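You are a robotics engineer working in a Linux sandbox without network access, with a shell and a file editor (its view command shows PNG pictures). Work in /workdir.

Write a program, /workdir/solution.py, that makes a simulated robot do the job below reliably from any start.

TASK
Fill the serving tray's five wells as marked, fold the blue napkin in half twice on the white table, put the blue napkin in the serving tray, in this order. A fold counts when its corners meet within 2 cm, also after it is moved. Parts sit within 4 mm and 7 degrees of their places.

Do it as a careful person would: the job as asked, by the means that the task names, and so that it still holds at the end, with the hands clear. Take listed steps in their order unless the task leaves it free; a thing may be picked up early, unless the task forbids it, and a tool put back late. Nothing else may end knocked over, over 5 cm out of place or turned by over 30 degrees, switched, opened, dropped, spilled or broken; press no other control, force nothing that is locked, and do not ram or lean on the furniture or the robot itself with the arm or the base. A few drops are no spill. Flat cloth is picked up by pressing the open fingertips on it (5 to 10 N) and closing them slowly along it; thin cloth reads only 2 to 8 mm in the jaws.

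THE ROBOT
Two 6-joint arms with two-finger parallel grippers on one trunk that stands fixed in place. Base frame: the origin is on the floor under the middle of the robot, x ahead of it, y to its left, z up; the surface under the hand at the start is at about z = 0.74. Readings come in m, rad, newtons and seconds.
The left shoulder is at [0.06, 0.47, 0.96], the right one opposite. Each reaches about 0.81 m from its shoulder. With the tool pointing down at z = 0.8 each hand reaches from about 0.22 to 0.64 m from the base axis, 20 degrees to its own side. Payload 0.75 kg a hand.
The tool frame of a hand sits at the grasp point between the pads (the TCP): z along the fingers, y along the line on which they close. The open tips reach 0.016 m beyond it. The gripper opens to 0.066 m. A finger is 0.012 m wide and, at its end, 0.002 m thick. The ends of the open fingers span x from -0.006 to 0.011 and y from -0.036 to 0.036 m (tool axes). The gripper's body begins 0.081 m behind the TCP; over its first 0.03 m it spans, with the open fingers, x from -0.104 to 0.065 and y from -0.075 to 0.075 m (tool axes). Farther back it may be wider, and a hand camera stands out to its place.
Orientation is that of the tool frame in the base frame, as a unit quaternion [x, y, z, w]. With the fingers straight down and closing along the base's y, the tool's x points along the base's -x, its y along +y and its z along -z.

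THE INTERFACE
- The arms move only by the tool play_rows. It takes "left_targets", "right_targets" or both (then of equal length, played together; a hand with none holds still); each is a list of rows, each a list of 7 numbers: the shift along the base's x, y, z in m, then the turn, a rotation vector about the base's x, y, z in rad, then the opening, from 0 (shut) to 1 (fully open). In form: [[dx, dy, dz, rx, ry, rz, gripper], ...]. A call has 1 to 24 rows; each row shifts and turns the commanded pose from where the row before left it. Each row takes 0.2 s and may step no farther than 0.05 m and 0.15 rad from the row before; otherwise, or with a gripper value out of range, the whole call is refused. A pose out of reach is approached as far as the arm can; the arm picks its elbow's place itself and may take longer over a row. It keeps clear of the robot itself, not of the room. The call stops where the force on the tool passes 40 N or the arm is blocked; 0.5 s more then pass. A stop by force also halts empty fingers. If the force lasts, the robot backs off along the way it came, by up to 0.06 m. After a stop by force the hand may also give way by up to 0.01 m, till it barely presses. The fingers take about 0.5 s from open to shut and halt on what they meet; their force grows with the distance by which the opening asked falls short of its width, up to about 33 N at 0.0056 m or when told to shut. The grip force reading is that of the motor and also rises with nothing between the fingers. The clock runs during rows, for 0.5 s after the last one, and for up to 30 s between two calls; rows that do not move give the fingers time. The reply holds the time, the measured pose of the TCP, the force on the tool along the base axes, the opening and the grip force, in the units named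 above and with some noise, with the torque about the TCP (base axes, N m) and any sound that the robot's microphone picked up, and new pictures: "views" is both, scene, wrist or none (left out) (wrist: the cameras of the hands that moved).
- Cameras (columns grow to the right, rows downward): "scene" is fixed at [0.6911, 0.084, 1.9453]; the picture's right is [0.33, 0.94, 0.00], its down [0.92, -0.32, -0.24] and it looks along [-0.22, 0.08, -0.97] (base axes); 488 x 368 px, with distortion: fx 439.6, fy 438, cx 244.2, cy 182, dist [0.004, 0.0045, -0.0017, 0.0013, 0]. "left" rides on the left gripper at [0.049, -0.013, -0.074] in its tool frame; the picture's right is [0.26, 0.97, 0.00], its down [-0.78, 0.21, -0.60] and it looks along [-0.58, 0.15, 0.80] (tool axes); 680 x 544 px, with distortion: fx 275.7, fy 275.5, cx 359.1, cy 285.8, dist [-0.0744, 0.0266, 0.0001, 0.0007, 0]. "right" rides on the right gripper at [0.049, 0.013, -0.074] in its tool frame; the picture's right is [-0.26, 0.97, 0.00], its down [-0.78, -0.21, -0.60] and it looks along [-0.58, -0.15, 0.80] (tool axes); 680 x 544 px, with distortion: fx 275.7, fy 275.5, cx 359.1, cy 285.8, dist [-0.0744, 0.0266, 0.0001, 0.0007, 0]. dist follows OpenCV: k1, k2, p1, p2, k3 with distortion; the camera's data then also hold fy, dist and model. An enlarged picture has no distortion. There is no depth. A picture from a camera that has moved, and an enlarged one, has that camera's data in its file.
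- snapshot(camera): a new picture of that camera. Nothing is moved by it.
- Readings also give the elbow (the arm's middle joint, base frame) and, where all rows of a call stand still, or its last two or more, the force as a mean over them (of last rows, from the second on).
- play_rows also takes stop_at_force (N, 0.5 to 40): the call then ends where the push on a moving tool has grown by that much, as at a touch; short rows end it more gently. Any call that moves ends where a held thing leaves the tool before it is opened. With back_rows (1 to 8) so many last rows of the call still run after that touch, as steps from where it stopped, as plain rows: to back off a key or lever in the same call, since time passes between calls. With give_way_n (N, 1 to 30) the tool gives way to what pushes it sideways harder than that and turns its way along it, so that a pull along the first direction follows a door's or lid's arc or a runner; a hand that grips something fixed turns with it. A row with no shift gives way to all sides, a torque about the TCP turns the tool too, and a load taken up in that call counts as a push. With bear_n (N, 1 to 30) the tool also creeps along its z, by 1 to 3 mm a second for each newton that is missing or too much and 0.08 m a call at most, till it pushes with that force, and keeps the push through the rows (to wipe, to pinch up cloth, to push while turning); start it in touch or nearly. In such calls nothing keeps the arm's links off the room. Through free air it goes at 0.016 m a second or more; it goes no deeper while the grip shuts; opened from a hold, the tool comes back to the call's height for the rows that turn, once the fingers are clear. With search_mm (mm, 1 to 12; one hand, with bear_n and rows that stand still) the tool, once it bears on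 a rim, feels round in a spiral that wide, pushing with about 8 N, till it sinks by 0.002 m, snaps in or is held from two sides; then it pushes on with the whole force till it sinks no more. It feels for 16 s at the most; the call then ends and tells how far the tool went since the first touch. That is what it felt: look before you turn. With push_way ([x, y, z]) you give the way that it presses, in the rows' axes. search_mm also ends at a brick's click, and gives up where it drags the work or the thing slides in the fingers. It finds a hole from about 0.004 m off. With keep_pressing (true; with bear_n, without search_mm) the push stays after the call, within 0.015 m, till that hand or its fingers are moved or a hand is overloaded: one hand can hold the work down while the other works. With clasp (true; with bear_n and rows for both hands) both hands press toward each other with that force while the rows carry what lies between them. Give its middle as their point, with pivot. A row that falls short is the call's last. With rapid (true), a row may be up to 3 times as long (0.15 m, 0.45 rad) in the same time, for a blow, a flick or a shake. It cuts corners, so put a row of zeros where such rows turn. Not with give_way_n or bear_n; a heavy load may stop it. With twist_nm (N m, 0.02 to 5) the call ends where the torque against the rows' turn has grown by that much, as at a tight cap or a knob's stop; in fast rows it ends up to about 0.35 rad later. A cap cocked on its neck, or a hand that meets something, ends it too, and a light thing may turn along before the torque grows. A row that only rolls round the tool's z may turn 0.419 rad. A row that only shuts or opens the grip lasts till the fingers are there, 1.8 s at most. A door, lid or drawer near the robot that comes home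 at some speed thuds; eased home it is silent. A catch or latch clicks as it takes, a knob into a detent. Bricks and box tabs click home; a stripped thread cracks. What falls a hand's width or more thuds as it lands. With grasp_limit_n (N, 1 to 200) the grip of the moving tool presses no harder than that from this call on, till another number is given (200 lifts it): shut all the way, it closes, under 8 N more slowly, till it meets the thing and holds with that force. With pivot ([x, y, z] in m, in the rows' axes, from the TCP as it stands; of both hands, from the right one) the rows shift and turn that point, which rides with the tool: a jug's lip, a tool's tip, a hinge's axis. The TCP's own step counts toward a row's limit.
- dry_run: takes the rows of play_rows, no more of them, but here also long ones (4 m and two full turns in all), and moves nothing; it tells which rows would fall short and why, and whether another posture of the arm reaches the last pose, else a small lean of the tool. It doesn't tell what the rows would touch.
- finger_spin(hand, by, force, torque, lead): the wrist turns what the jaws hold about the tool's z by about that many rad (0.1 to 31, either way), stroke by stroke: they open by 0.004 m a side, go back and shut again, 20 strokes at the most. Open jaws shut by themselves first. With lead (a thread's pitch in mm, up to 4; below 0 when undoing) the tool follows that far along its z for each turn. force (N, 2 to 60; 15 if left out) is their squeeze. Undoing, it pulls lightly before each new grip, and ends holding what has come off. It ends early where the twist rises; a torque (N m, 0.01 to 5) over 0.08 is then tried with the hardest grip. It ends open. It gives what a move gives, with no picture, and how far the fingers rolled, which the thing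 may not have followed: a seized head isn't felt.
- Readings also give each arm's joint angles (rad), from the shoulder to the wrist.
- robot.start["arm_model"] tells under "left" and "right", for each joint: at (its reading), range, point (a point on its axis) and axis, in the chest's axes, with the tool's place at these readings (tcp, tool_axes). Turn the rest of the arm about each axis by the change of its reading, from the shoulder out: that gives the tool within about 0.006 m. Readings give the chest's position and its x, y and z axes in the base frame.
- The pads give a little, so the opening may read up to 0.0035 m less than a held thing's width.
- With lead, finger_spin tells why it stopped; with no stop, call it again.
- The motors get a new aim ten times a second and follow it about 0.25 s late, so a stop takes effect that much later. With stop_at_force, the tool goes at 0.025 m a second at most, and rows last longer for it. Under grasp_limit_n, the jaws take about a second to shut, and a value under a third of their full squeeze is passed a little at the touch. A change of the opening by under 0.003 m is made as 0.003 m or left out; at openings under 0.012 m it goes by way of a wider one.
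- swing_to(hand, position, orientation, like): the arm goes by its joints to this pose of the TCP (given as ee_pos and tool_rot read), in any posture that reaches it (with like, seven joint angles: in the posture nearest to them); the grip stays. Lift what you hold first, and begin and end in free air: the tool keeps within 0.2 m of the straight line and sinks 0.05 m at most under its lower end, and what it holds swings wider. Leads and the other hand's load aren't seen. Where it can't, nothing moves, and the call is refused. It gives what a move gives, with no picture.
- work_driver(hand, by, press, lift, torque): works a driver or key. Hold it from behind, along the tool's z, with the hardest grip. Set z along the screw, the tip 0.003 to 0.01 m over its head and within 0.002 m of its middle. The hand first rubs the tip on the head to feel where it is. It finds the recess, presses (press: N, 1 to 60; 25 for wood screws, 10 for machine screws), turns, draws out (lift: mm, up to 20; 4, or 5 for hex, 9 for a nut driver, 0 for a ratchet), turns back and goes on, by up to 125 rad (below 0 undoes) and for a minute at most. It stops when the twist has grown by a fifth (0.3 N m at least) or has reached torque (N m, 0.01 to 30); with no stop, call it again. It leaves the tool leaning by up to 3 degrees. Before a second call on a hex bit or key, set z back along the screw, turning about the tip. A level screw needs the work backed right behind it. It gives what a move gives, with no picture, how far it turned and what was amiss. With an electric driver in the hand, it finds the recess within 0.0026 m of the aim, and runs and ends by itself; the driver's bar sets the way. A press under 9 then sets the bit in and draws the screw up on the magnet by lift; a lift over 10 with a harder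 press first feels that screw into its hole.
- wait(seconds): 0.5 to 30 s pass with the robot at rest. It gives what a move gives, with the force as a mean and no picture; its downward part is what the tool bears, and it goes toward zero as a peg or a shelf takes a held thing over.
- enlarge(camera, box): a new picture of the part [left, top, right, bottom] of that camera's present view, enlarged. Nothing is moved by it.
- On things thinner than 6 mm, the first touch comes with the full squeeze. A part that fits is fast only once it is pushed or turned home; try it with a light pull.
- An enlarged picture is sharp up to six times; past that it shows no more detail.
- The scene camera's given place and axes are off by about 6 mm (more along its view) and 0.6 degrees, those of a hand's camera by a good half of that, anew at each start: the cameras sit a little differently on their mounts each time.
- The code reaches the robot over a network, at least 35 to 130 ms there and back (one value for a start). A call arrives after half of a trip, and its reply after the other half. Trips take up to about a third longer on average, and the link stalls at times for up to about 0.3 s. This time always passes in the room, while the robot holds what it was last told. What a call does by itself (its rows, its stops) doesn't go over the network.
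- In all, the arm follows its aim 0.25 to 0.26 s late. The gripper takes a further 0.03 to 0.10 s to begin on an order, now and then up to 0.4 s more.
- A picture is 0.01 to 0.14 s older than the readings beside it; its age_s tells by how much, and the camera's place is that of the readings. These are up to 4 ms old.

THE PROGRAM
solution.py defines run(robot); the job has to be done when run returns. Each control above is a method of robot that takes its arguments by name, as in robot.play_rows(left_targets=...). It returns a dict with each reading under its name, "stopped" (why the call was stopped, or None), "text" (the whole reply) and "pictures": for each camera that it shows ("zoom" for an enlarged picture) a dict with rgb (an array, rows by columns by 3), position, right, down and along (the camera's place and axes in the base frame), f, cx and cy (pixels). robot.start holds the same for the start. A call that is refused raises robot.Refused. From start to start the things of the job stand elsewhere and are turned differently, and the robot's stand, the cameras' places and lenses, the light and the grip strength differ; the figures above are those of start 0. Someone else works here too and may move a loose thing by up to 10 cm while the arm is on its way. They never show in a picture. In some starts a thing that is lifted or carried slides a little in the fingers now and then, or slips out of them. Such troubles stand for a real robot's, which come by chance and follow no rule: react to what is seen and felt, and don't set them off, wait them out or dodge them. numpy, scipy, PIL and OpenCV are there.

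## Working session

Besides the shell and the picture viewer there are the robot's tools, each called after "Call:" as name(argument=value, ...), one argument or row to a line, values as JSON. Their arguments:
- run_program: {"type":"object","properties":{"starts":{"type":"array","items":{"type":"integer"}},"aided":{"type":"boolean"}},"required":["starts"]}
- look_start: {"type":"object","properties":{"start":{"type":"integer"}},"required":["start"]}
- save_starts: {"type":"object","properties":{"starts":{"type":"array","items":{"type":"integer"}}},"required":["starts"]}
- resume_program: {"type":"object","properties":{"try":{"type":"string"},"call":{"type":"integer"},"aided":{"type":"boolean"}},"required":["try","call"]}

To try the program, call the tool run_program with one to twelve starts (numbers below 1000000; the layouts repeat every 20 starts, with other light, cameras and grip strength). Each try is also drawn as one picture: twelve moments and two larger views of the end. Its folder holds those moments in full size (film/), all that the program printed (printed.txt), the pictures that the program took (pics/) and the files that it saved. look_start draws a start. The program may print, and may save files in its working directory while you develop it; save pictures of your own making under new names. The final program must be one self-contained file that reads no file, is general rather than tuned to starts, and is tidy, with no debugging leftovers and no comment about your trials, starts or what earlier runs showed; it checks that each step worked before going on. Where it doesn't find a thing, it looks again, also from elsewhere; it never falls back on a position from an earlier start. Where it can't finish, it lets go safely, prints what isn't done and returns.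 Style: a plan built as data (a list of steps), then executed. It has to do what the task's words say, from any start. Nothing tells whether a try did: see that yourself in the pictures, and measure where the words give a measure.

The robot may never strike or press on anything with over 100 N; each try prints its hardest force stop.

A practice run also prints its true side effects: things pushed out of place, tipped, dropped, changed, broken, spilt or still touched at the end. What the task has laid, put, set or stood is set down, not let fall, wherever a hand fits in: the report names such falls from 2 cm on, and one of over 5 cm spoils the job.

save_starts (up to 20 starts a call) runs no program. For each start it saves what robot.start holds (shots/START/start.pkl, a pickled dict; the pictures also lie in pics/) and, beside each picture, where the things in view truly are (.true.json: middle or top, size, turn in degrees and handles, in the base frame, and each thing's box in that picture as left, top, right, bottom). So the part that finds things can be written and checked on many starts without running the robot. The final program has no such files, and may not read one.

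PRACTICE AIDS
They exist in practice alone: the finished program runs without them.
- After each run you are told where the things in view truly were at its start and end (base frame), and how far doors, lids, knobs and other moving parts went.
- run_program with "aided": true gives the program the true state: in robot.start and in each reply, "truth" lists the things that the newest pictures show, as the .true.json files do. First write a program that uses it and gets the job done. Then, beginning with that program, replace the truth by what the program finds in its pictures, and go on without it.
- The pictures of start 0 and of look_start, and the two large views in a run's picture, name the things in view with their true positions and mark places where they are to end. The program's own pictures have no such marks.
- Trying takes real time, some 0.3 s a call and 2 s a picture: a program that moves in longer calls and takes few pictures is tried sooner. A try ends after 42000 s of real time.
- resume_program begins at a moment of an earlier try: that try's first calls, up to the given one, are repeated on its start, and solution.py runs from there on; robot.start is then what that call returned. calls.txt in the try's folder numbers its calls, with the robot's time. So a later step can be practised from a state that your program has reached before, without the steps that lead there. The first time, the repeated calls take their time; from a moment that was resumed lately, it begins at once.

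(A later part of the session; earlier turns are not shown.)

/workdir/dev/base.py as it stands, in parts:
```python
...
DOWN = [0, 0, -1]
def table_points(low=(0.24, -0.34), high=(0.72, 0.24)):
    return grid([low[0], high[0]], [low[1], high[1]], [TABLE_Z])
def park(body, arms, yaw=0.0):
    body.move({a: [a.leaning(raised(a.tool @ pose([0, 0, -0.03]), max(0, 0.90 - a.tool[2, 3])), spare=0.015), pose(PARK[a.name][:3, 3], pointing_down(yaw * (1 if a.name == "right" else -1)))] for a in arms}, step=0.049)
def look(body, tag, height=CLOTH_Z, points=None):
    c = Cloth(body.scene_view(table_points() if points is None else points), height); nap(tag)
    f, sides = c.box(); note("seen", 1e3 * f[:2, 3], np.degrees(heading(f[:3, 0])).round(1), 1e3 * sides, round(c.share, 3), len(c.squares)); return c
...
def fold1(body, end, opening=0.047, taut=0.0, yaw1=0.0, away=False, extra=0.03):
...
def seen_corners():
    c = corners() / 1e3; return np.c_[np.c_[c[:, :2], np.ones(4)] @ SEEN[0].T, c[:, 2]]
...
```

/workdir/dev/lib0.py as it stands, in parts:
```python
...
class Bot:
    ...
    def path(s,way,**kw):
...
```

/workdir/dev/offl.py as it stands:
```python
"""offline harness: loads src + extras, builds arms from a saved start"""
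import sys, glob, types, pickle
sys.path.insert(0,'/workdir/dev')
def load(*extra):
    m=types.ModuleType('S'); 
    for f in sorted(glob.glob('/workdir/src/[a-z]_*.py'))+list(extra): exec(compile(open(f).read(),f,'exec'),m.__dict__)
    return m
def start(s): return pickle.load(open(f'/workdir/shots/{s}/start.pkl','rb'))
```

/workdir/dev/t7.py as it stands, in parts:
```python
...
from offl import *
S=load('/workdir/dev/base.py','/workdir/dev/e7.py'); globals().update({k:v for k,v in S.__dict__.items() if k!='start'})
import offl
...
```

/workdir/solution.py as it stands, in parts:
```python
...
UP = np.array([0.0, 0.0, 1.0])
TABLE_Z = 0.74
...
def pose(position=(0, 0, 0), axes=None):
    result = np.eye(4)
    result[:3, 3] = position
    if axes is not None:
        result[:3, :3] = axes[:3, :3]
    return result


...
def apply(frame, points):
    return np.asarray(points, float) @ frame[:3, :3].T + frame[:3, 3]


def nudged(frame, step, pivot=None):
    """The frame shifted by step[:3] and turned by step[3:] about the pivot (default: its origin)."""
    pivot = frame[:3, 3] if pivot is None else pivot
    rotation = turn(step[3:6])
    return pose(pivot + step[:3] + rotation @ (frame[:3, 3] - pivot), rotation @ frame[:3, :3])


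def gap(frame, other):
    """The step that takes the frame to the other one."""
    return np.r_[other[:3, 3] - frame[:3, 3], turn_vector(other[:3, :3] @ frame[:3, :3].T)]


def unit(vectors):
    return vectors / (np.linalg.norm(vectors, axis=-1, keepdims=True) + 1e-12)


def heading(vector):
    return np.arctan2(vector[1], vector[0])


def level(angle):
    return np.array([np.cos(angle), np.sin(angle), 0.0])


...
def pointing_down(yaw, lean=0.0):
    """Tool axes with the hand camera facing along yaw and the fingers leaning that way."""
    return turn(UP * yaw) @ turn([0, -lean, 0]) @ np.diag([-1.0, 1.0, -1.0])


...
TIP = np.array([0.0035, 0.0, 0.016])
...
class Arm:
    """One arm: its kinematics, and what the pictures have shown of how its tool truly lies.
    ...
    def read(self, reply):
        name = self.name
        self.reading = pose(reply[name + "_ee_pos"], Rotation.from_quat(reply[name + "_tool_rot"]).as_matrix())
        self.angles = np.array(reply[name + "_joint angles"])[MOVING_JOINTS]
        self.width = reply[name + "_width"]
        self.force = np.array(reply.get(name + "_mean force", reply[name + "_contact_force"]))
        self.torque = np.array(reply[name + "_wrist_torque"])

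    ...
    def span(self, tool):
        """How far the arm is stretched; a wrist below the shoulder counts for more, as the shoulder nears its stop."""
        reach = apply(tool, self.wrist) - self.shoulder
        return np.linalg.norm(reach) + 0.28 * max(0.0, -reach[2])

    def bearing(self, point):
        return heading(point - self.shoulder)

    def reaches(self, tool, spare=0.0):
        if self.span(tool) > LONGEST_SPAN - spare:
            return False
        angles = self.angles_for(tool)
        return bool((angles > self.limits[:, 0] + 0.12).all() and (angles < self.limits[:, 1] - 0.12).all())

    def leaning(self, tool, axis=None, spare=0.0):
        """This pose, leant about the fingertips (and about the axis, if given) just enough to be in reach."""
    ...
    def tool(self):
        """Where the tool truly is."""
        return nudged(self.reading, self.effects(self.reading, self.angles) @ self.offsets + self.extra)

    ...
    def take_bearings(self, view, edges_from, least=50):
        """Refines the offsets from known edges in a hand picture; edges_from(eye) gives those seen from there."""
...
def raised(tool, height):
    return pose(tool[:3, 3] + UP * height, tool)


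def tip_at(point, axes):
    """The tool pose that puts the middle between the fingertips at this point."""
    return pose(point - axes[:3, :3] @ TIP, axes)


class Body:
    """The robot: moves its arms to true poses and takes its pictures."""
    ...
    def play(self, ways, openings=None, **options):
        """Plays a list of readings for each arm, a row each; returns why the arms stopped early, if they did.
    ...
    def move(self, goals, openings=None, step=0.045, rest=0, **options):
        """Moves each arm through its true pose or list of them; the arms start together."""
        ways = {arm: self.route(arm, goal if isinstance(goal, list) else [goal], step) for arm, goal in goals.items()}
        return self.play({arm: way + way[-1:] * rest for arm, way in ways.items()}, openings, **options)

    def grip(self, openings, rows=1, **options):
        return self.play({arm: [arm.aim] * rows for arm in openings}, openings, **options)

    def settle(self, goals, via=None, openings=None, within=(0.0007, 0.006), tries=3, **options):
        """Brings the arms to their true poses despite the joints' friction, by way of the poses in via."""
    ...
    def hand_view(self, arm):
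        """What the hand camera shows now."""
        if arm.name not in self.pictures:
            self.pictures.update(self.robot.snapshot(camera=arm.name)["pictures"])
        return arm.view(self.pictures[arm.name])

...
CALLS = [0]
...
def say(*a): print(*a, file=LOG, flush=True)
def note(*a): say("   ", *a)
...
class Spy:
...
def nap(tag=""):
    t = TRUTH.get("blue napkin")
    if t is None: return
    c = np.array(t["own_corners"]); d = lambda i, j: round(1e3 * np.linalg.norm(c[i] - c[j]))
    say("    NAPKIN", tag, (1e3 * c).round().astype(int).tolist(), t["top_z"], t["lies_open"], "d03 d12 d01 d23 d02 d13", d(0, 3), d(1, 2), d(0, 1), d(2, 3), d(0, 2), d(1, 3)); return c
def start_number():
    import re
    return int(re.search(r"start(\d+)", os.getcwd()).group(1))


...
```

```bash
cd /workdir && cat > dev/e8.py <<'EOF'
class Nip:
    """one finger stays on the cloth at `exit`, the other comes along the table and pushes the edge up into a ridge"""
    def __init__(s, arm, exit, inward, opening, facing, thick=0.002, sweep=1.0, shut=0.0, lean=0.0):
        s.exit, s.inward, s.opening, s.thick, s.sweep, s.shut = exit, inward, opening, thick, sweep, shut
        yaw = heading(inward) + np.pi / 2; s.yaw = yaw + np.pi * (np.cos(yaw - facing) < 0)
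        t = tip_at(exit - inward * opening / 2, pointing_down(s.yaw, lean)); s.tool = arm.leaning(t, t[:3, 1], 0.016); s.hover = 0.014
    def at(s, share):
        width = s.opening * (1 - share); angle = min(s.thick / max(width, 1e-3), 0.12)
        return nudged(s.tool, np.r_[s.inward * s.sweep * share * s.opening / 2, angle * np.cross(s.inward, UP)], apply(s.tool, TIP))
    @property
    def held(s): return pose(s.tool[:3, 3] + s.inward * s.opening / 2, s.tool)
def nip(body, cloth, grips, force, via=None, rows=10):
    body.move({a: (via or {}).get(a, []) + [a.leaning(raised(g.at(0), 0.08 if cloth else 0.04), g.tool[:3, 1], 0.004)] for a, g in grips.items()}, {a: g.opening for a, g in grips.items()}, rest=1, views="wrist")
    if cloth:
        for a in grips: a.take_bearings(body.hand_view(a), lambda eye: cloth.edges)
    goals = {}
    for a, g in grips.items():
        t = g.at(0); out = level(a.bearing(t[:3, 3]))
        goals[a] = nudged(t, np.r_[UP * g.hover - (0.0015 + 0.0003 * force) * out, np.radians(0.6) * np.cross(UP, out)], apply(t, TIP))
    body.settle(goals, within=(0.0018, 0.008), tries=3)
    body.grip({a: g.opening for a, g in grips.items()}, rows=9, bear_n=force, push_way=DOWN, views="wrist")
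    def log(tag, a, g, share):
        e = gap(g.at(share), a.tool); side = np.cross(g.inward, UP)
        note(tag, a.name, "in/side/z", 1e3 * np.array([e[:3] @ g.inward, e[:3] @ side, e[2]]), "tilt", round(np.degrees(e[3:] @ side), 1), "WIDTH", round(a.width * 1e3, 1)); return [1e3 * e[:3] @ g.inward, 1e3 * e[:3] @ side, 1e3 * e[2], np.degrees(e[3:] @ side), 1e3 * a.width]
    for a, g in grips.items(): g.pressed = log("pressed", a, g, 0)
    ways, widths = {}, {}
    for a, g in grips.items():
        widths[a] = list(np.linspace(g.opening, 0.013, rows + 1)[1:]) + [g.shut] * 4
        ways[a] = [nudged(a.aim, gap(g.at(0), g.at(1 - w / g.opening))) @ pose([0.001 * ((i + 1) % 2) * (i >= rows), 0, 0]) for i, w in enumerate(widths[a])]
    body.play(ways, widths, bear_n=force, push_way=DOWN, views="wrist")
    for a, g in grips.items(): g.closed = log("closed", a, g, 1 - g.shut / g.opening)
def unnip(body, grips, rows=4):
    shares = np.linspace(0, 1, rows + 1)[1:]
    ways = {a: [nudged(a.aim, np.r_[-g.inward * (s * g.opening / 2 + 0.004), 0, 0, 0]) for s in shares] for a, g in grips.items()}
    body.play(ways, {a: list(np.linspace(0.016, g.opening, rows)) for a, g in grips.items()}, views="wrist")
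def trial(robot):
    import json
    s = start_number(); body = Body(Spy(robot)); L, R = body.left, body.right; rng = np.random.default_rng(s)
    fold1(body, (0.36, -0.07), yaw1=np.radians(0))
    park(body, (L, R), 0.0); c = look(body, "fold1", TABLE_Z + 0.0035, table_points((0.24, -0.32), (0.6, 0.2)))
    kinds = {L: s % 3, R: (s + s // 3) % 3}; pairs = {L: [0, 3], R: [1, 2]}
    for cycle in range(6):
        before = seen_corners(); force = (5, 9)[(cycle + s) % 2]; grips, recs = {}, {}
        if cycle == 0: left = unit((before[[0, 3]].mean(0) - before[[1, 2]].mean(0)) * [1, 1, 0]); across = np.cross(left, UP)
        for a in (L, R):
            along = left if a is L else -left; axes = np.array([along, across, UP]); local = (before[pairs[a]] - [0, 0, TABLE_Z]) @ axes.T
            inner, outer = local.min(0) * [1, 1, 0] @ axes + UP * TABLE_Z, local.max(0) * [1, 1, 0] @ axes + UP * TABLE_Z
            v = dict(kind=kinds[a], force=force, shut=rng.choice([0, 0.0035]), thick=rng.choice([0.0012, 0.0026]), height=rng.choice([0.006, 0.018]), inset=rng.choice([0.030, 0.042]), sweep=rng.choice([0.7, 1.05, 1.05]))
            out = (along, across, unit(along + across))[v["kind"]]
            exit = (inner - v["inset"] * along - 0.02 * across, inner - v["inset"] * across - 0.02 * along, inner - (v["inset"] + 0.008) * out)[v["kind"]]
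            opening = min(0.065, max((before[pairs[a]] - exit) @ out) + 0.007)
            grips[a] = Nip(a, exit + UP * 0.003, -out, opening, a.bearing(exit), v["thick"], v["sweep"], v["shut"])
            recs[a] = dict(v, arm=a.name, start=s, cycle=cycle, opening=opening, axes=axes, exit=exit, before=before[pairs[a]])
        nip(body, c if cycle == 0 else None, grips, force)
        for a in grips: recs[a].update(closed_c=seen_corners()[pairs[a]], pressed=grips[a].pressed, closed=grips[a].closed, pic=CALLS[0])
        body.move({a: pose(g.held[:3, 3] + g.inward * 0.008 + UP * 0.045, g.held) for a, g in grips.items()}, step=0.02, rest=1, views="wrist")
        for a in grips: recs[a].update(lifted=seen_corners()[pairs[a]], tip=apply(a.tool, TIP), width=a.width)
        body.move({a: pose(g.held[:3, 3] - g.inward * 0.004 + UP * (recs[a]["height"] - 0.006), g.held) for a, g in grips.items()}, step=0.02, rest=1, views="wrist")
        for a in grips: recs[a].update(low=seen_corners()[pairs[a]], low_tip=apply(a.tool, TIP))
        unnip(body, grips)
        for a in grips: recs[a].update(opened=seen_corners()[pairs[a]])
        body.move({a: a.leaning(raised(a.tool, 0.07), spare=0.004) for a in grips}, step=0.025, views="wrist"); nap("released")
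        for a in grips:
            recs[a].update(after=seen_corners()[pairs[a]], last_pic=CALLS[0]); say("REC", json.dumps({k: np.asarray(v).tolist() for k, v in recs[a].items()}))
    park(body, (L, R), 0.0); look(body, "end", TABLE_Z + 0.0035, table_points((0.24, -0.32), (0.6, 0.2)))
EOF
cat dev/build.sh; dev/build.sh dev/base.py dev/e8.py; python3 -c "import ast;ast.parse(open('/workdir/solution.py').read())"; python3 - <<'EOF'
import sys; sys.path.insert(0,'/workdir/dev')
from offl import *
import numpy as np
S=load('/workdir/dev/base.py','/workdir/dev/e8.py')
st=start(0); L=S.Arm('left',st); R=S.Arm('right',st)
for a,c,along in ((L,[0.52,0.115,0.74],[0,1,0]),(R,[0.52,-0.25,0.74],[0,-1,0])):
    c=np.array(c);along=np.array(along,float);across=np.array([1.,0,0])
    for out in (along,across,S.unit(along+across)):
        g=S.Nip(a,c-0.04*out,-out,0.055,a.bearing(c),0.0026)
        print(a.name,out,np.degrees(g.yaw).round(),[ (a.reaches(g.at(x)),round(a.span(g.at(x)),3)) for x in (0,1)], g.tool[:3,2].round(2))
        t=g.at(0); print('   tips', [S.apply(t,S.TIP+[0,y,0]).round(4).tolist() for y in (-0.0275,0.0275)])
EOF
```

```text
#!/bin/bash
cd /workdir; cat src/[a-y]_*.py src/z_dev.py "$@" > solution.py; python3 -m py_compile solution.py
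left [0. 1. 0.] 0.0 [(True, np.float64(0.564)), (True, np.float64(0.572))] [ 0.1  0.  -1. ]
   tips [[0.52, 0.075, 0.7413], [0.52, 0.13, 0.7387]]
left [1. 0. 0.] -90.0 [(True, np.float64(0.577)), (True, np.float64(0.568))] [ 0. -0. -1.]
   tips [[0.48, 0.115, 0.7413], [0.535, 0.115, 0.7387]]
left [0.7 0.7 0. ] -45.0 [(True, np.float64(0.571)), (True, np.float64(0.57))] [ 0.1 -0.1 -1. ]
   tips [[0.4917, 0.0867, 0.7413], [0.5306, 0.1256, 0.7387]]
right [ 0. -1.  0.] 360.0 [(True, np.float64(0.516)), (True, np.float64(0.521))] [ 0.  0. -1.]
   tips [[0.52, -0.265, 0.7387], [0.52, -0.21, 0.7413]]
right [1. 0. 0.] 90.0 [(True, np.float64(0.511)), (True, np.float64(0.501))] [ 0.  0. -1.]
   tips [[0.535, -0.25, 0.7387], [0.48, -0.25, 0.7413]]
right [ 0.7 -0.7  0. ] 405.0 [(True, np.float64(0.514)), (True, np.float64(0.511))] [ 0.  0. -1.]
   tips [[0.5306, -0.2606, 0.7387], [0.4917, -0.2217, 0.7413]]
```

```bash
cd /workdir && sed -i 's/fold1(body, (0.36, -0.07)/fold1(body, (0.345, -0.07)/' dev/e8.py && dev/build.sh dev/base.py dev/e8.py
```

```text
(no output)
```

Call:
run_program(
  starts=[0,1,2,3,4,5,7,8,9,10,11,15],
  aided=true,
)

```text
start 0: the program ran to its end; ended at 144 s after 75 calls; force stops 0; side effects: none; picture: runs/019_start0/film.png
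truly, at the start (base frame, m): serving tray middle [0.568, 0.34, 0.756], turned 86.0 degrees; juice glass middle [0.585, 0.424, 0.786], turned 86.0 degrees; green dip pot middle [0.676, 0.372, 0.769], turned 86.0 degrees; yellow butter pot middle [0.668, 0.272, 0.767], turned 86.0 degrees; white salt shaker middle [0.571, 0.245, 0.773], turned 86.0 degrees; black pepper shaker middle [0.578, 0.329, 0.773], turned 86.0 degrees; blue napkin middle [0.445, -0.02, 0.74], its own corners [[0.261, 0.169, 0.741], [0.259, -0.194, 0.741], [0.62, -0.203, 0.741], [0.622, 0.161, 0.741]], 100% lying open; white table top [0.52, 0.13, 0.74], turned -90.0 degrees; serving tray top [0.61, 0.337, 0.746], turned 86.0 degrees
truly, at the end (base frame, m): serving tray middle [0.568, 0.34, 0.756], turned 86.0 degrees; juice glass middle [0.585, 0.424, 0.786], turned 86.0 degrees; green dip pot middle [0.676, 0.372, 0.769], turned 86.0 degrees; yellow butter pot middle [0.668, 0.272, 0.767], turned 86.0 degrees; white salt shaker middle [0.571, 0.245, 0.773], turned 86.0 degrees; black pepper shaker middle [0.578, 0.329, 0.773], turned 86.0 degrees; blue napkin middle [0.448, -0.068, 0.743], its own corners [[0.53, 0.09, 0.741], [0.528, -0.224, 0.741], [0.527, -0.224, 0.741], [0.521, 0.108, 0.752]], 48% lying open; white table top [0.52, 0.13, 0.74], turned -90.0 degrees; serving tray top [0.61, 0.337, 0.746], turned 86.0 degrees; yellow screw cap middle [0.28, -0.493, 0.757], turned 0.0 degrees; red screw cap middle [0.28, -0.428, 0.757], turned 0.0 degrees; blue screw cap middle [0.28, -0.558, 0.757], turned 0.0 degrees; white dripper middle [0.355, -0.501, 0.76], turned 0.0 degrees; white dripper middle [0.355, -0.453, 0.76], turned 0.0 degrees; white dripper middle [0.355, -0.549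, 0.76], turned 0.0 degrees; dripper stand middle [0.355, -0.525, 0.748], turned -90.0 degrees

start 1: the program ran to its end; ended at 153 s after 78 calls; force stops 0; side effects: none; picture: runs/019_start1/film.png
truly, at the start (base frame, m): serving tray middle [0.503, 0.396, 0.756], turned -98.0 degrees; juice glass middle [0.481, 0.313, 0.786], turned -98.0 degrees; green dip pot middle [0.393, 0.371, 0.769], turned -98.0 degrees; yellow butter pot middle [0.407, 0.47, 0.767], turned -98.0 degrees; white salt shaker middle [0.506, 0.492, 0.773], turned -98.0 degrees; black pepper shaker middle [0.494, 0.407, 0.773], turned -98.0 degrees; blue napkin middle [0.485, -0.081, 0.74], its own corners [[0.329, 0.131, 0.741], [0.28, -0.227, 0.741], [0.633, -0.286, 0.741], [0.685, 0.074, 0.741]], 100% lying open; white table top [0.52, 0.13, 0.74], turned -90.0 degrees; serving tray top [0.462, 0.402, 0.746], turned -98.0 degrees
truly, at the end (base frame, m): serving tray middle [0.503, 0.396, 0.756], turned -98.0 degrees; juice glass middle [0.481, 0.313, 0.786], turned -98.0 degrees; green dip pot middle [0.393, 0.371, 0.769], turned -98.0 degrees; yellow butter pot middle [0.407, 0.47, 0.767], turned -98.0 degrees; white salt shaker middle [0.506, 0.492, 0.773], turned -98.0 degrees; black pepper shaker middle [0.494, 0.407, 0.773], turned -98.0 degrees; blue napkin middle [0.345, -0.056, 0.746], its own corners [[0.427, 0.108, 0.752], [0.38, -0.207, 0.76], [0.379, -0.236, 0.742], [0.426, 0.103, 0.745]], 42% lying open; white table top [0.52, 0.13, 0.74], turned -90.0 degrees; serving tray top [0.462, 0.402, 0.746], turned -98.0 degrees; yellow screw cap middle [0.28, -0.493, 0.757], turned 0.0 degrees; red screw cap middle [0.28, -0.428, 0.757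], turned 0.0 degrees; blue screw cap middle [0.28, -0.558, 0.757], turned 0.0 degrees; white dripper middle [0.355, -0.501, 0.76], turned 0.0 degrees; white dripper middle [0.355, -0.453, 0.76], turned 0.0 degrees; white dripper middle [0.355, -0.549, 0.76], turned 0.0 degrees; dripper stand middle [0.355, -0.525, 0.748], turned -90.0 degrees

start 2: the program ran to its end; ended at 146 s after 75 calls; force stops 0; side effects: none; picture: runs/019_start2/film.png
truly, at the start (base frame, m): serving tray middle [0.565, 0.343, 0.756], turned -88.0 degrees; juice glass middle [0.557, 0.258, 0.786], turned -88.0 degrees; green dip pot middle [0.461, 0.3, 0.769], turned -88.0 degrees; yellow butter pot middle [0.458, 0.4, 0.767], turned -88.0 degrees; white salt shaker middle [0.552, 0.438, 0.773], turned -88.0 degrees; black pepper shaker middle [0.554, 0.353, 0.773], turned -88.0 degrees; blue napkin middle [0.442, -0.074, 0.74], its own corners [[0.27, 0.125, 0.741], [0.247, -0.237, 0.741], [0.606, -0.266, 0.741], [0.628, 0.096, 0.741]], 100% lying open; white table top [0.52, 0.13, 0.74], turned -90.0 degrees; serving tray top [0.523, 0.342, 0.746], turned -88.0 degrees
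truly, at the end (base frame, m): serving tray middle [0.565, 0.343, 0.756], turned -88.0 degrees; juice glass middle [0.557, 0.258, 0.786], turned -88.0 degrees; green dip pot middle [0.461, 0.3, 0.769], turned -88.0 degrees; yellow butter pot middle [0.458, 0.4, 0.767], turned -88.0 degrees; white salt shaker middle [0.552, 0.438, 0.773], turned -88.0 degrees; black pepper shaker middle [0.554, 0.353, 0.773], turned -88.0 degrees; blue napkin middle [0.398, -0.041, 0.744], its own corners [[0.439, 0.081, 0.748], [0.412, -0.141, 0.742], [0.434, -0.199, 0.743], [0.454, 0.075, 0.741]], 45% lying open; white table top [0.52, 0.13, 0.74], turned -90.0 degrees; serving tray top [0.523, 0.342, 0.746], turned -88.0 degrees; yellow screw cap middle [0.28, -0.493, 0.757], turned 0.0 degrees; red screw cap middle [0.28, -0.428, 0.757], turned 0.0 degrees; blue screw cap middle [0.28, -0.558, 0.757], turned 0.0 degrees; white dripper middle [0.355, -0.501, 0.76], turned 0.0 degrees; white dripper middle [0.355, -0.453, 0.76], turned 0.0 degrees; white dripper middle [0.355, -0.549, 0.76], turned 0.0 degrees; dripper stand middle [0.355, -0.525, 0.748], turned -90.0 degrees

start 3: the program ran to its end; ended at 138 s after 73 calls; force stops 0; side effects: none; picture: runs/019_start3/film.png
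truly, at the start (base frame, m): serving tray middle [0.558, 0.372, 0.756], turned -77.0 degrees; juice glass middle [0.567, 0.287, 0.786], turned -77.0 degrees; green dip pot middle [0.464, 0.31, 0.769], turned -77.0 degrees; yellow butter pot middle [0.442, 0.408, 0.767], turned -77.0 degrees; white salt shaker middle [0.527, 0.463, 0.773], turned -77.0 degrees; black pepper shaker middle [0.546, 0.38, 0.773], turned -77.0 degrees; blue napkin middle [0.495, -0.02, 0.74], its own corners [[0.311, 0.169, 0.741], [0.309, -0.194, 0.741], [0.67, -0.203, 0.741], [0.672, 0.161, 0.741]], 100% lying open; white table top [0.57, 0.13, 0.74], turned -90.0 degrees; serving tray top [0.517, 0.363, 0.746], turned -77.0 degrees
truly, at the end (base frame, m): serving tray middle [0.558, 0.372, 0.756], turned -77.0 degrees; juice glass middle [0.567, 0.287, 0.786], turned -77.0 degrees; green dip pot middle [0.464, 0.31, 0.769], turned -77.0 degrees; yellow butter pot middle [0.442, 0.408, 0.767], turned -77.0 degrees; white salt shaker middle [0.527, 0.463, 0.773], turned -77.0 degrees; black pepper shaker middle [0.546, 0.38, 0.773], turned -77.0 degrees; blue napkin middle [0.4, -0.052, 0.744], its own corners [[0.489, 0.096, 0.749], [0.433, -0.202, 0.74], [0.449, -0.223, 0.741], [0.494, 0.096, 0.741]], 46% lying open; white table top [0.57, 0.13, 0.74], turned -90.0 degrees; serving tray top [0.517, 0.363, 0.746], turned -77.0 degrees; yellow screw cap middle [0.33, -0.493, 0.757], turned 0.0 degrees; red screw cap middle [0.33, -0.428, 0.757], turned 0.0 degrees; blue screw cap middle [0.33, -0.558, 0.757], turned 0.0 degrees; white dripper middle [0.405, -0.501, 0.76], turned 0.0 degrees; white dripper middle [0.405, -0.453, 0.76], turned 0.0 degrees; green screw cap middle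 [0.33, -0.623, 0.757], turned 0.0 degrees; white dripper middle [0.405, -0.549, 0.76], turned 0.0 degrees

start 4: the program ran to its end; ended at 148 s after 77 calls; force stops 0; side effects: none; picture: runs/019_start4/film.png
truly, at the start (base frame, m): serving tray middle [0.465, 0.354, 0.756], turned -94.0 degrees; juice glass middle [0.45, 0.27, 0.786], turned -94.0 degrees; green dip pot middle [0.358, 0.321, 0.769], turned -94.0 degrees; yellow butter pot middle [0.364, 0.421, 0.767], turned -94.0 degrees; white salt shaker middle [0.461, 0.45, 0.773], turned -94.0 degrees; black pepper shaker middle [0.456, 0.365, 0.773], turned -94.0 degrees; blue napkin middle [0.477, -0.009, 0.74], its own corners [[0.269, 0.152, 0.741], [0.318, -0.206, 0.741], [0.675, -0.165, 0.741], [0.626, 0.194, 0.741]], 100% lying open; white table top [0.57, 0.13, 0.74], turned -90.0 degrees; serving tray top [0.424, 0.357, 0.746], turned -94.0 degrees
truly, at the end (base frame, m): serving tray middle [0.465, 0.354, 0.756], turned -94.0 degrees; juice glass middle [0.45, 0.27, 0.786], turned -94.0 degrees; green dip pot middle [0.358, 0.321, 0.769], turned -94.0 degrees; yellow butter pot middle [0.364, 0.421, 0.767], turned -94.0 degrees; white salt shaker middle [0.461, 0.45, 0.773], turned -94.0 degrees; black pepper shaker middle [0.456, 0.365, 0.773], turned -94.0 degrees; blue napkin middle [0.387, -0.064, 0.744], its own corners [[0.422, 0.115, 0.753], [0.455, -0.184, 0.741], [0.461, -0.194, 0.741], [0.411, 0.108, 0.741]], 47% lying open; white table top [0.57, 0.13, 0.74], turned -90.0 degrees; serving tray top [0.424, 0.357, 0.746], turned -94.0 degrees; yellow screw cap middle [0.33, -0.493, 0.757], turned 0.0 degrees; blue screw cap middle [0.33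, -0.558, 0.757], turned 0.0 degrees; red screw cap middle [0.33, -0.428, 0.757], turned 0.0 degrees; green screw cap middle [0.33, -0.623, 0.757], turned 0.0 degrees; white dripper middle [0.405, -0.501, 0.76], turned 0.0 degrees; white dripper middle [0.405, -0.453, 0.76], turned 0.0 degrees; white dripper middle [0.405, -0.549, 0.76], turned 0.0 degrees

start 5: the program ran to its end; ended at 154 s after 77 calls; force stops 0; side effects: none; picture: runs/019_start5/film.png
truly, at the start (base frame, m): serving tray middle [0.476, 0.392, 0.756], turned 81.0 degrees; juice glass middle [0.499, 0.475, 0.786], turned 81.0 degrees; green dip pot middle [0.586, 0.416, 0.769], turned 81.0 degrees; yellow butter pot middle [0.57, 0.317, 0.767], turned 81.0 degrees; white salt shaker middle [0.471, 0.297, 0.773], turned 81.0 degrees; black pepper shaker middle [0.484, 0.381, 0.773], turned 81.0 degrees; blue napkin middle [0.479, -0.053, 0.74], its own corners [[0.296, 0.136, 0.741], [0.293, -0.227, 0.741], [0.653, -0.236, 0.741], [0.656, 0.127, 0.741]], 100% lying open; white table top [0.57, 0.13, 0.74], turned -90.0 degrees; serving tray top [0.517, 0.386, 0.746], turned 81.0 degrees
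truly, at the end (base frame, m): serving tray middle [0.476, 0.392, 0.756], turned 81.0 degrees; juice glass middle [0.499, 0.475, 0.786], turned 81.0 degrees; green dip pot middle [0.586, 0.416, 0.769], turned 81.0 degrees; yellow butter pot middle [0.57, 0.317, 0.767], turned 81.0 degrees; white salt shaker middle [0.471, 0.297, 0.773], turned 81.0 degrees; black pepper shaker middle [0.484, 0.381, 0.773], turned 81.0 degrees; blue napkin middle [0.424, -0.141, 0.742], its own corners [[0.442, 0.043, 0.741], [0.544, -0.278, 0.741], [0.53, -0.288, 0.741], [0.452, 0.016, 0.752]], 50% lying open; white table top [0.57, 0.13, 0.74], turned -90.0 degrees; serving tray top [0.517, 0.386, 0.746], turned 81.0 degrees; yellow screw cap middle [0.33, -0.493, 0.757], turned 0.0 degrees; blue screw cap middle [0.33, -0.558, 0.757], turned 0.0 degrees; red screw cap middle [0.33, -0.428, 0.757], turned 0.0 degrees; green screw cap middle [0.33, -0.623, 0.757], turned 0.0 degrees; white dripper middle [0.405, -0.501, 0.76], turned 0.0 degrees; white dripper middle [0.405, -0.549, 0.76], turned 0.0 degrees; dripper stand middle [0.405, -0.525, 0.748], turned -90.0 degrees

start 7: the program ran to its end; ended at 155 s after 75 calls; force stops 0; side effects: none; picture: runs/019_start7/film.png
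truly, at the start (base frame, m): serving tray middle [0.461, 0.385, 0.756], turned 177.0 degrees; juice glass middle [0.377, 0.399, 0.786], turned 177.0 degrees; green dip pot middle [0.427, 0.492, 0.769], turned 177.0 degrees; yellow butter pot middle [0.526, 0.487, 0.767], turned 177.0 degrees; white salt shaker middle [0.557, 0.39, 0.773], turned 177.0 degrees; black pepper shaker middle [0.472, 0.394, 0.773], turned 177.0 degrees; blue napkin middle [0.481, -0.078, 0.74], its own corners [[0.306, 0.119, 0.741], [0.288, -0.244, 0.741], [0.647, -0.268, 0.741], [0.665, 0.094, 0.741]], 100% lying open; white table top [0.57, 0.13, 0.74], turned -90.0 degrees; serving tray top [0.463, 0.426, 0.746], turned 177.0 degrees
truly, at the end (base frame, m): serving tray middle [0.461, 0.385, 0.756], turned 177.0 degrees; juice glass middle [0.377, 0.399, 0.786], turned 177.0 degrees; green dip pot middle [0.427, 0.492, 0.769], turned 177.0 degrees; yellow butter pot middle [0.526, 0.487, 0.767], turned 177.0 degrees; white salt shaker middle [0.557, 0.39, 0.773], turned 177.0 degrees; black pepper shaker middle [0.472, 0.394, 0.773], turned 177.0 degrees; blue napkin middle [0.396, -0.051, 0.743], its own corners [[0.416, 0.146, 0.741], [0.522, -0.189, 0.741], [0.499, -0.211, 0.745], [0.415, 0.116, 0.741]], 49% lying open; white table top [0.57, 0.13, 0.74], turned -90.0 degrees; yellow screw cap middle [0.33, -0.493, 0.757], turned 0.0 degrees; red screw cap middle [0.33, -0.428, 0.757], turned 0.0 degrees; blue screw cap middle [0.33, -0.558, 0.757], turned 0.0 degrees; white dripper middle [0.405, -0.501, 0.76], turned 0.0 degrees; green screw cap middle [0.33, -0.623, 0.757], turned 0.0 degrees; white dripper middle [0.405, -0.453, 0.76], turned 0.0 degrees; white dripper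 middle [0.405, -0.549, 0.76], turned 0.0 degrees; dripper stand middle [0.405, -0.525, 0.748], turned -90.0 degrees

start 8: the program ran to its end; ended at 146 s after 76 calls; force stops 0; side effects: none; picture: runs/019_start8/film.png
truly, at the start (base frame, m): serving tray middle [0.453, 0.354, 0.756], turned -94.0 degrees; juice glass middle [0.437, 0.27, 0.786], turned -94.0 degrees; green dip pot middle [0.346, 0.321, 0.769], turned -94.0 degrees; yellow butter pot middle [0.352, 0.421, 0.767], turned -94.0 degrees; white salt shaker middle [0.449, 0.45, 0.773], turned -94.0 degrees; black pepper shaker middle [0.444, 0.365, 0.773], turned -94.0 degrees; blue napkin middle [0.424, -0.084, 0.74], its own corners [[0.265, 0.126, 0.741], [0.219, -0.234, 0.741], [0.575, -0.287, 0.741], [0.621, 0.074, 0.741]], 100% lying open; white table top [0.52, 0.08, 0.74], turned -90.0 degrees; serving tray top [0.412, 0.357, 0.746], turned -94.0 degrees
truly, at the end (base frame, m): serving tray middle [0.453, 0.354, 0.756], turned -94.0 degrees; juice glass middle [0.437, 0.27, 0.786], turned -94.0 degrees; green dip pot middle [0.346, 0.321, 0.769], turned -94.0 degrees; yellow butter pot middle [0.352, 0.421, 0.767], turned -94.0 degrees; white salt shaker middle [0.449, 0.45, 0.773], turned -94.0 degrees; black pepper shaker middle [0.444, 0.365, 0.773], turned -94.0 degrees; blue napkin middle [0.386, -0.08, 0.743], its own corners [[0.476, 0.06, 0.742], [0.374, -0.215, 0.746], [0.454, -0.253, 0.741], [0.467, 0.06, 0.746]], 49% lying open; white table top [0.52, 0.08, 0.74], turned -90.0 degrees; serving tray top [0.412, 0.357, 0.746], turned -94.0 degrees; red screw cap middle [0.28, -0.478, 0.757], turned 0.0 degrees; yellow screw cap middle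 [0.28, -0.543, 0.757], turned 0.0 degrees; white dripper middle [0.355, -0.503, 0.76], turned 0.0 degrees; white dripper middle [0.355, -0.551, 0.76], turned 0.0 degrees; blue screw cap middle [0.28, -0.608, 0.757], turned 0.0 degrees; white dripper middle [0.355, -0.599, 0.76], turned 0.0 degrees; dripper stand middle [0.355, -0.575, 0.748], turned -90.0 degrees

start 9: the program ran to its end; ended at 144 s after 76 calls; force stops 0; side effects: none; picture: runs/019_start9/film.png
truly, at the start (base frame, m): serving tray middle [0.446, 0.347, 0.756], turned -91.0 degrees; juice glass middle [0.434, 0.262, 0.786], turned -91.0 degrees; green dip pot middle [0.34, 0.309, 0.769], turned -91.0 degrees; yellow butter pot middle [0.342, 0.409, 0.767], turned -91.0 degrees; white salt shaker middle [0.438, 0.442, 0.773], turned -91.0 degrees; black pepper shaker middle [0.436, 0.357, 0.773], turned -91.0 degrees; blue napkin middle [0.462, -0.107, 0.74], its own corners [[0.293, 0.095, 0.741], [0.264, -0.267, 0.741], [0.623, -0.302, 0.741], [0.651, 0.06, 0.741]], 100% lying open; white table top [0.52, 0.08, 0.74], turned -90.0 degrees; serving tray top [0.405, 0.348, 0.746], turned -91.0 degrees
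truly, at the end (base frame, m): serving tray middle [0.446, 0.347, 0.756], turned -91.0 degrees; juice glass middle [0.434, 0.262, 0.786], turned -91.0 degrees; green dip pot middle [0.34, 0.309, 0.769], turned -91.0 degrees; yellow butter pot middle [0.342, 0.409, 0.767], turned -91.0 degrees; white salt shaker middle [0.438, 0.442, 0.773], turned -91.0 degrees; black pepper shaker middle [0.436, 0.357, 0.773], turned -91.0 degrees; blue napkin middle [0.444, -0.066, 0.743], its own corners [[0.518, 0.099, 0.741], [0.53, -0.218, 0.741], [0.528, -0.21, 0.752], [0.528, 0.101, 0.762]], 49% lying open; white table top [0.52, 0.08, 0.74], turned -90.0 degrees; serving tray top [0.405, 0.348, 0.746], turned -91.0 degrees; red screw cap middle [0.28, -0.478, 0.757], turned 0.0 degrees; yellow screw cap middle [0.28, -0.543, 0.757], turned 0.0 degrees; white dripper middle [0.355, -0.503, 0.76], turned 0.0 degrees; blue screw cap middle [0.28, -0.608, 0.757], turned 0.0 degrees; white dripper middle [0.355, -0.551, 0.76], turned 0.0 degrees; white dripper middle [0.355, -0.599, 0.76], turned 0.0 degrees; dripper stand middle [0.355, -0.575, 0.748], turned -90.0 degrees

start 10: the program ran to its end; ended at 151 s after 78 calls; force stops 0; side effects: none; picture: runs/019_start10/film.png
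truly, at the start (base frame, m): serving tray middle [0.608, 0.373, 0.756], turned -12.0 degrees; juice glass middle [0.69, 0.347, 0.786], turned -12.0 degrees; green dip pot middle [0.627, 0.263, 0.769], turned -12.0 degrees; yellow butter pot middle [0.529, 0.283, 0.767], turned -12.0 degrees; white salt shaker middle [0.513, 0.383, 0.773], turned -12.0 degrees; black pepper shaker middle [0.597, 0.366, 0.773], turned -12.0 degrees; blue napkin middle [0.506, -0.069, 0.74], its own corners [[0.336, 0.132, 0.741], [0.309, -0.229, 0.741], [0.667, -0.263, 0.741], [0.695, 0.099, 0.741]], 100% lying open; white table top [0.57, 0.13, 0.74], turned -90.0 degrees; serving tray top [0.6, 0.333, 0.746], turned -12.0 degrees
truly, at the end (base frame, m): serving tray middle [0.608, 0.373, 0.756], turned -12.0 degrees; juice glass middle [0.69, 0.347, 0.786], turned -12.0 degrees; green dip pot middle [0.627, 0.263, 0.769], turned -12.0 degrees; yellow butter pot middle [0.529, 0.283, 0.767], turned -12.0 degrees; white salt shaker middle [0.513, 0.383, 0.773], turned -12.0 degrees; black pepper shaker middle [0.597, 0.366, 0.773], turned -12.0 degrees; blue napkin middle [0.367, -0.058, 0.744], its own corners [[0.431, 0.127, 0.741], [0.402, -0.204, 0.754], [0.402, -0.237, 0.741], [0.435, 0.107, 0.741]], 44% lying open; white table top [0.57, 0.13, 0.74], turned -90.0 degrees; serving tray top [0.6, 0.333, 0.746], turned -12.0 degrees; yellow screw cap middle [0.33, -0.493, 0.757], turned 0.0 degrees; red screw cap middle [0.33, -0.428, 0.757], turned 0.0 degrees; blue screw cap middle [0.33, -0.558, 0.757], turned 0.0 degrees; white dripper middle [0.405, -0.501, 0.76], turned 0.0 degrees; white dripper middle [0.405, -0.453, 0.76], turned 0.0 degrees; white dripper middle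 [0.405, -0.549, 0.76], turned 0.0 degrees; green screw cap middle [0.33, -0.623, 0.757], turned 0.0 degrees

start 11: the program ran to its end; ended at 151 s after 78 calls; force stops 0; side effects: none; picture: runs/019_start11/film.png
truly, at the start (base frame, m): serving tray middle [0.527, 0.384, 0.756], turned 85.0 degrees; juice glass middle [0.544, 0.468, 0.786], turned 85.0 degrees; green dip pot middle [0.635, 0.415, 0.769], turned 85.0 degrees; yellow butter pot middle [0.627, 0.316, 0.767], turned 85.0 degrees; white salt shaker middle [0.529, 0.289, 0.773], turned 85.0 degrees; black pepper shaker middle [0.536, 0.373, 0.773], turned 85.0 degrees; blue napkin middle [0.467, -0.003, 0.74], its own corners [[0.259, 0.158, 0.741], [0.308, -0.202, 0.741], [0.665, -0.159, 0.741], [0.616, 0.201, 0.741]], 100% lying open; white table top [0.52, 0.18, 0.74], turned -90.0 degrees; serving tray top [0.569, 0.381, 0.746], turned 85.0 degrees
truly, at the end (base frame, m): serving tray middle [0.527, 0.384, 0.756], turned 85.0 degrees; juice glass middle [0.544, 0.468, 0.786], turned 85.0 degrees; green dip pot middle [0.635, 0.415, 0.769], turned 85.0 degrees; yellow butter pot middle [0.627, 0.316, 0.767], turned 85.0 degrees; white salt shaker middle [0.529, 0.289, 0.773], turned 85.0 degrees; black pepper shaker middle [0.536, 0.373, 0.773], turned 85.0 degrees; blue napkin middle [0.407, -0.089, 0.743], its own corners [[0.484, 0.068, 0.741], [0.456, -0.219, 0.74], [0.438, -0.225, 0.742], [0.485, 0.069, 0.741]], 49% lying open; white table top [0.52, 0.18, 0.74], turned -90.0 degrees; serving tray top [0.569, 0.381, 0.746], turned 85.0 degrees; blue screw cap middle [0.28, -0.508, 0.757], turned 0.0 degrees; green screw cap middle [0.28, -0.573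, 0.757], turned 0.0 degrees; yellow screw cap middle [0.28, -0.443, 0.757], turned 0.0 degrees; white dripper middle [0.355, -0.499, 0.76], turned 0.0 degrees; white dripper middle [0.355, -0.547, 0.76], turned 0.0 degrees; white dripper middle [0.355, -0.451, 0.76], turned 0.0 degrees; red screw cap middle [0.28, -0.378, 0.757], turned 0.0 degrees

start 15: the program ran to its end; ended at 154 s after 77 calls; force stops 0; side effects: none; picture: runs/019_start15/film.png
truly, at the start (base frame, m): serving tray middle [0.538, 0.354, 0.756], turned 87.0 degrees; juice glass middle [0.553, 0.438, 0.786], turned 87.0 degrees; green dip pot middle [0.645, 0.388, 0.769], turned 87.0 degrees; yellow butter pot middle [0.639, 0.288, 0.767], turned 87.0 degrees; white salt shaker middle [0.543, 0.258, 0.773], turned 87.0 degrees; black pepper shaker middle [0.547, 0.343, 0.773], turned 87.0 degrees; blue napkin middle [0.495, -0.02, 0.74], its own corners [[0.311, 0.169, 0.741], [0.309, -0.194, 0.741], [0.67, -0.203, 0.741], [0.672, 0.161, 0.741]], 100% lying open; white table top [0.57, 0.13, 0.74], turned -90.0 degrees; serving tray top [0.579, 0.351, 0.746], turned 87.0 degrees
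truly, at the end (base frame, m): serving tray middle [0.538, 0.354, 0.756], turned 87.0 degrees; juice glass middle [0.553, 0.438, 0.786], turned 87.0 degrees; green dip pot middle [0.645, 0.388, 0.769], turned 87.0 degrees; yellow butter pot middle [0.639, 0.288, 0.767], turned 87.0 degrees; white salt shaker middle [0.543, 0.258, 0.773], turned 87.0 degrees; black pepper shaker middle [0.547, 0.343, 0.773], turned 87.0 degrees; blue napkin middle [0.424, -0.03, 0.744], its own corners [[0.493, 0.125, 0.741], [0.513, -0.178, 0.748], [0.516, -0.177, 0.747], [0.455, 0.128, 0.768]], 47% lying open; white table top [0.57, 0.13, 0.74], turned -90.0 degrees; serving tray top [0.579, 0.351, 0.746], turned 87.0 degrees; yellow screw cap middle [0.33, -0.493, 0.757], turned 0.0 degrees; red screw cap middle [0.33, -0.428, 0.757], turned 0.0 degrees; blue screw cap middle [0.33, -0.558, 0.757], turned 0.0 degrees; green screw cap middle [0.33, -0.623, 0.757], turned 0.0 degrees; white dripper middle [0.405, -0.501, 0.76], turned 0.0 degrees; white dripper middle [0.405, -0.453, 0.76], turned 0.0 degrees; white dripper middle [0.405, -0.549, 0.76], turned 0.0 degrees
```

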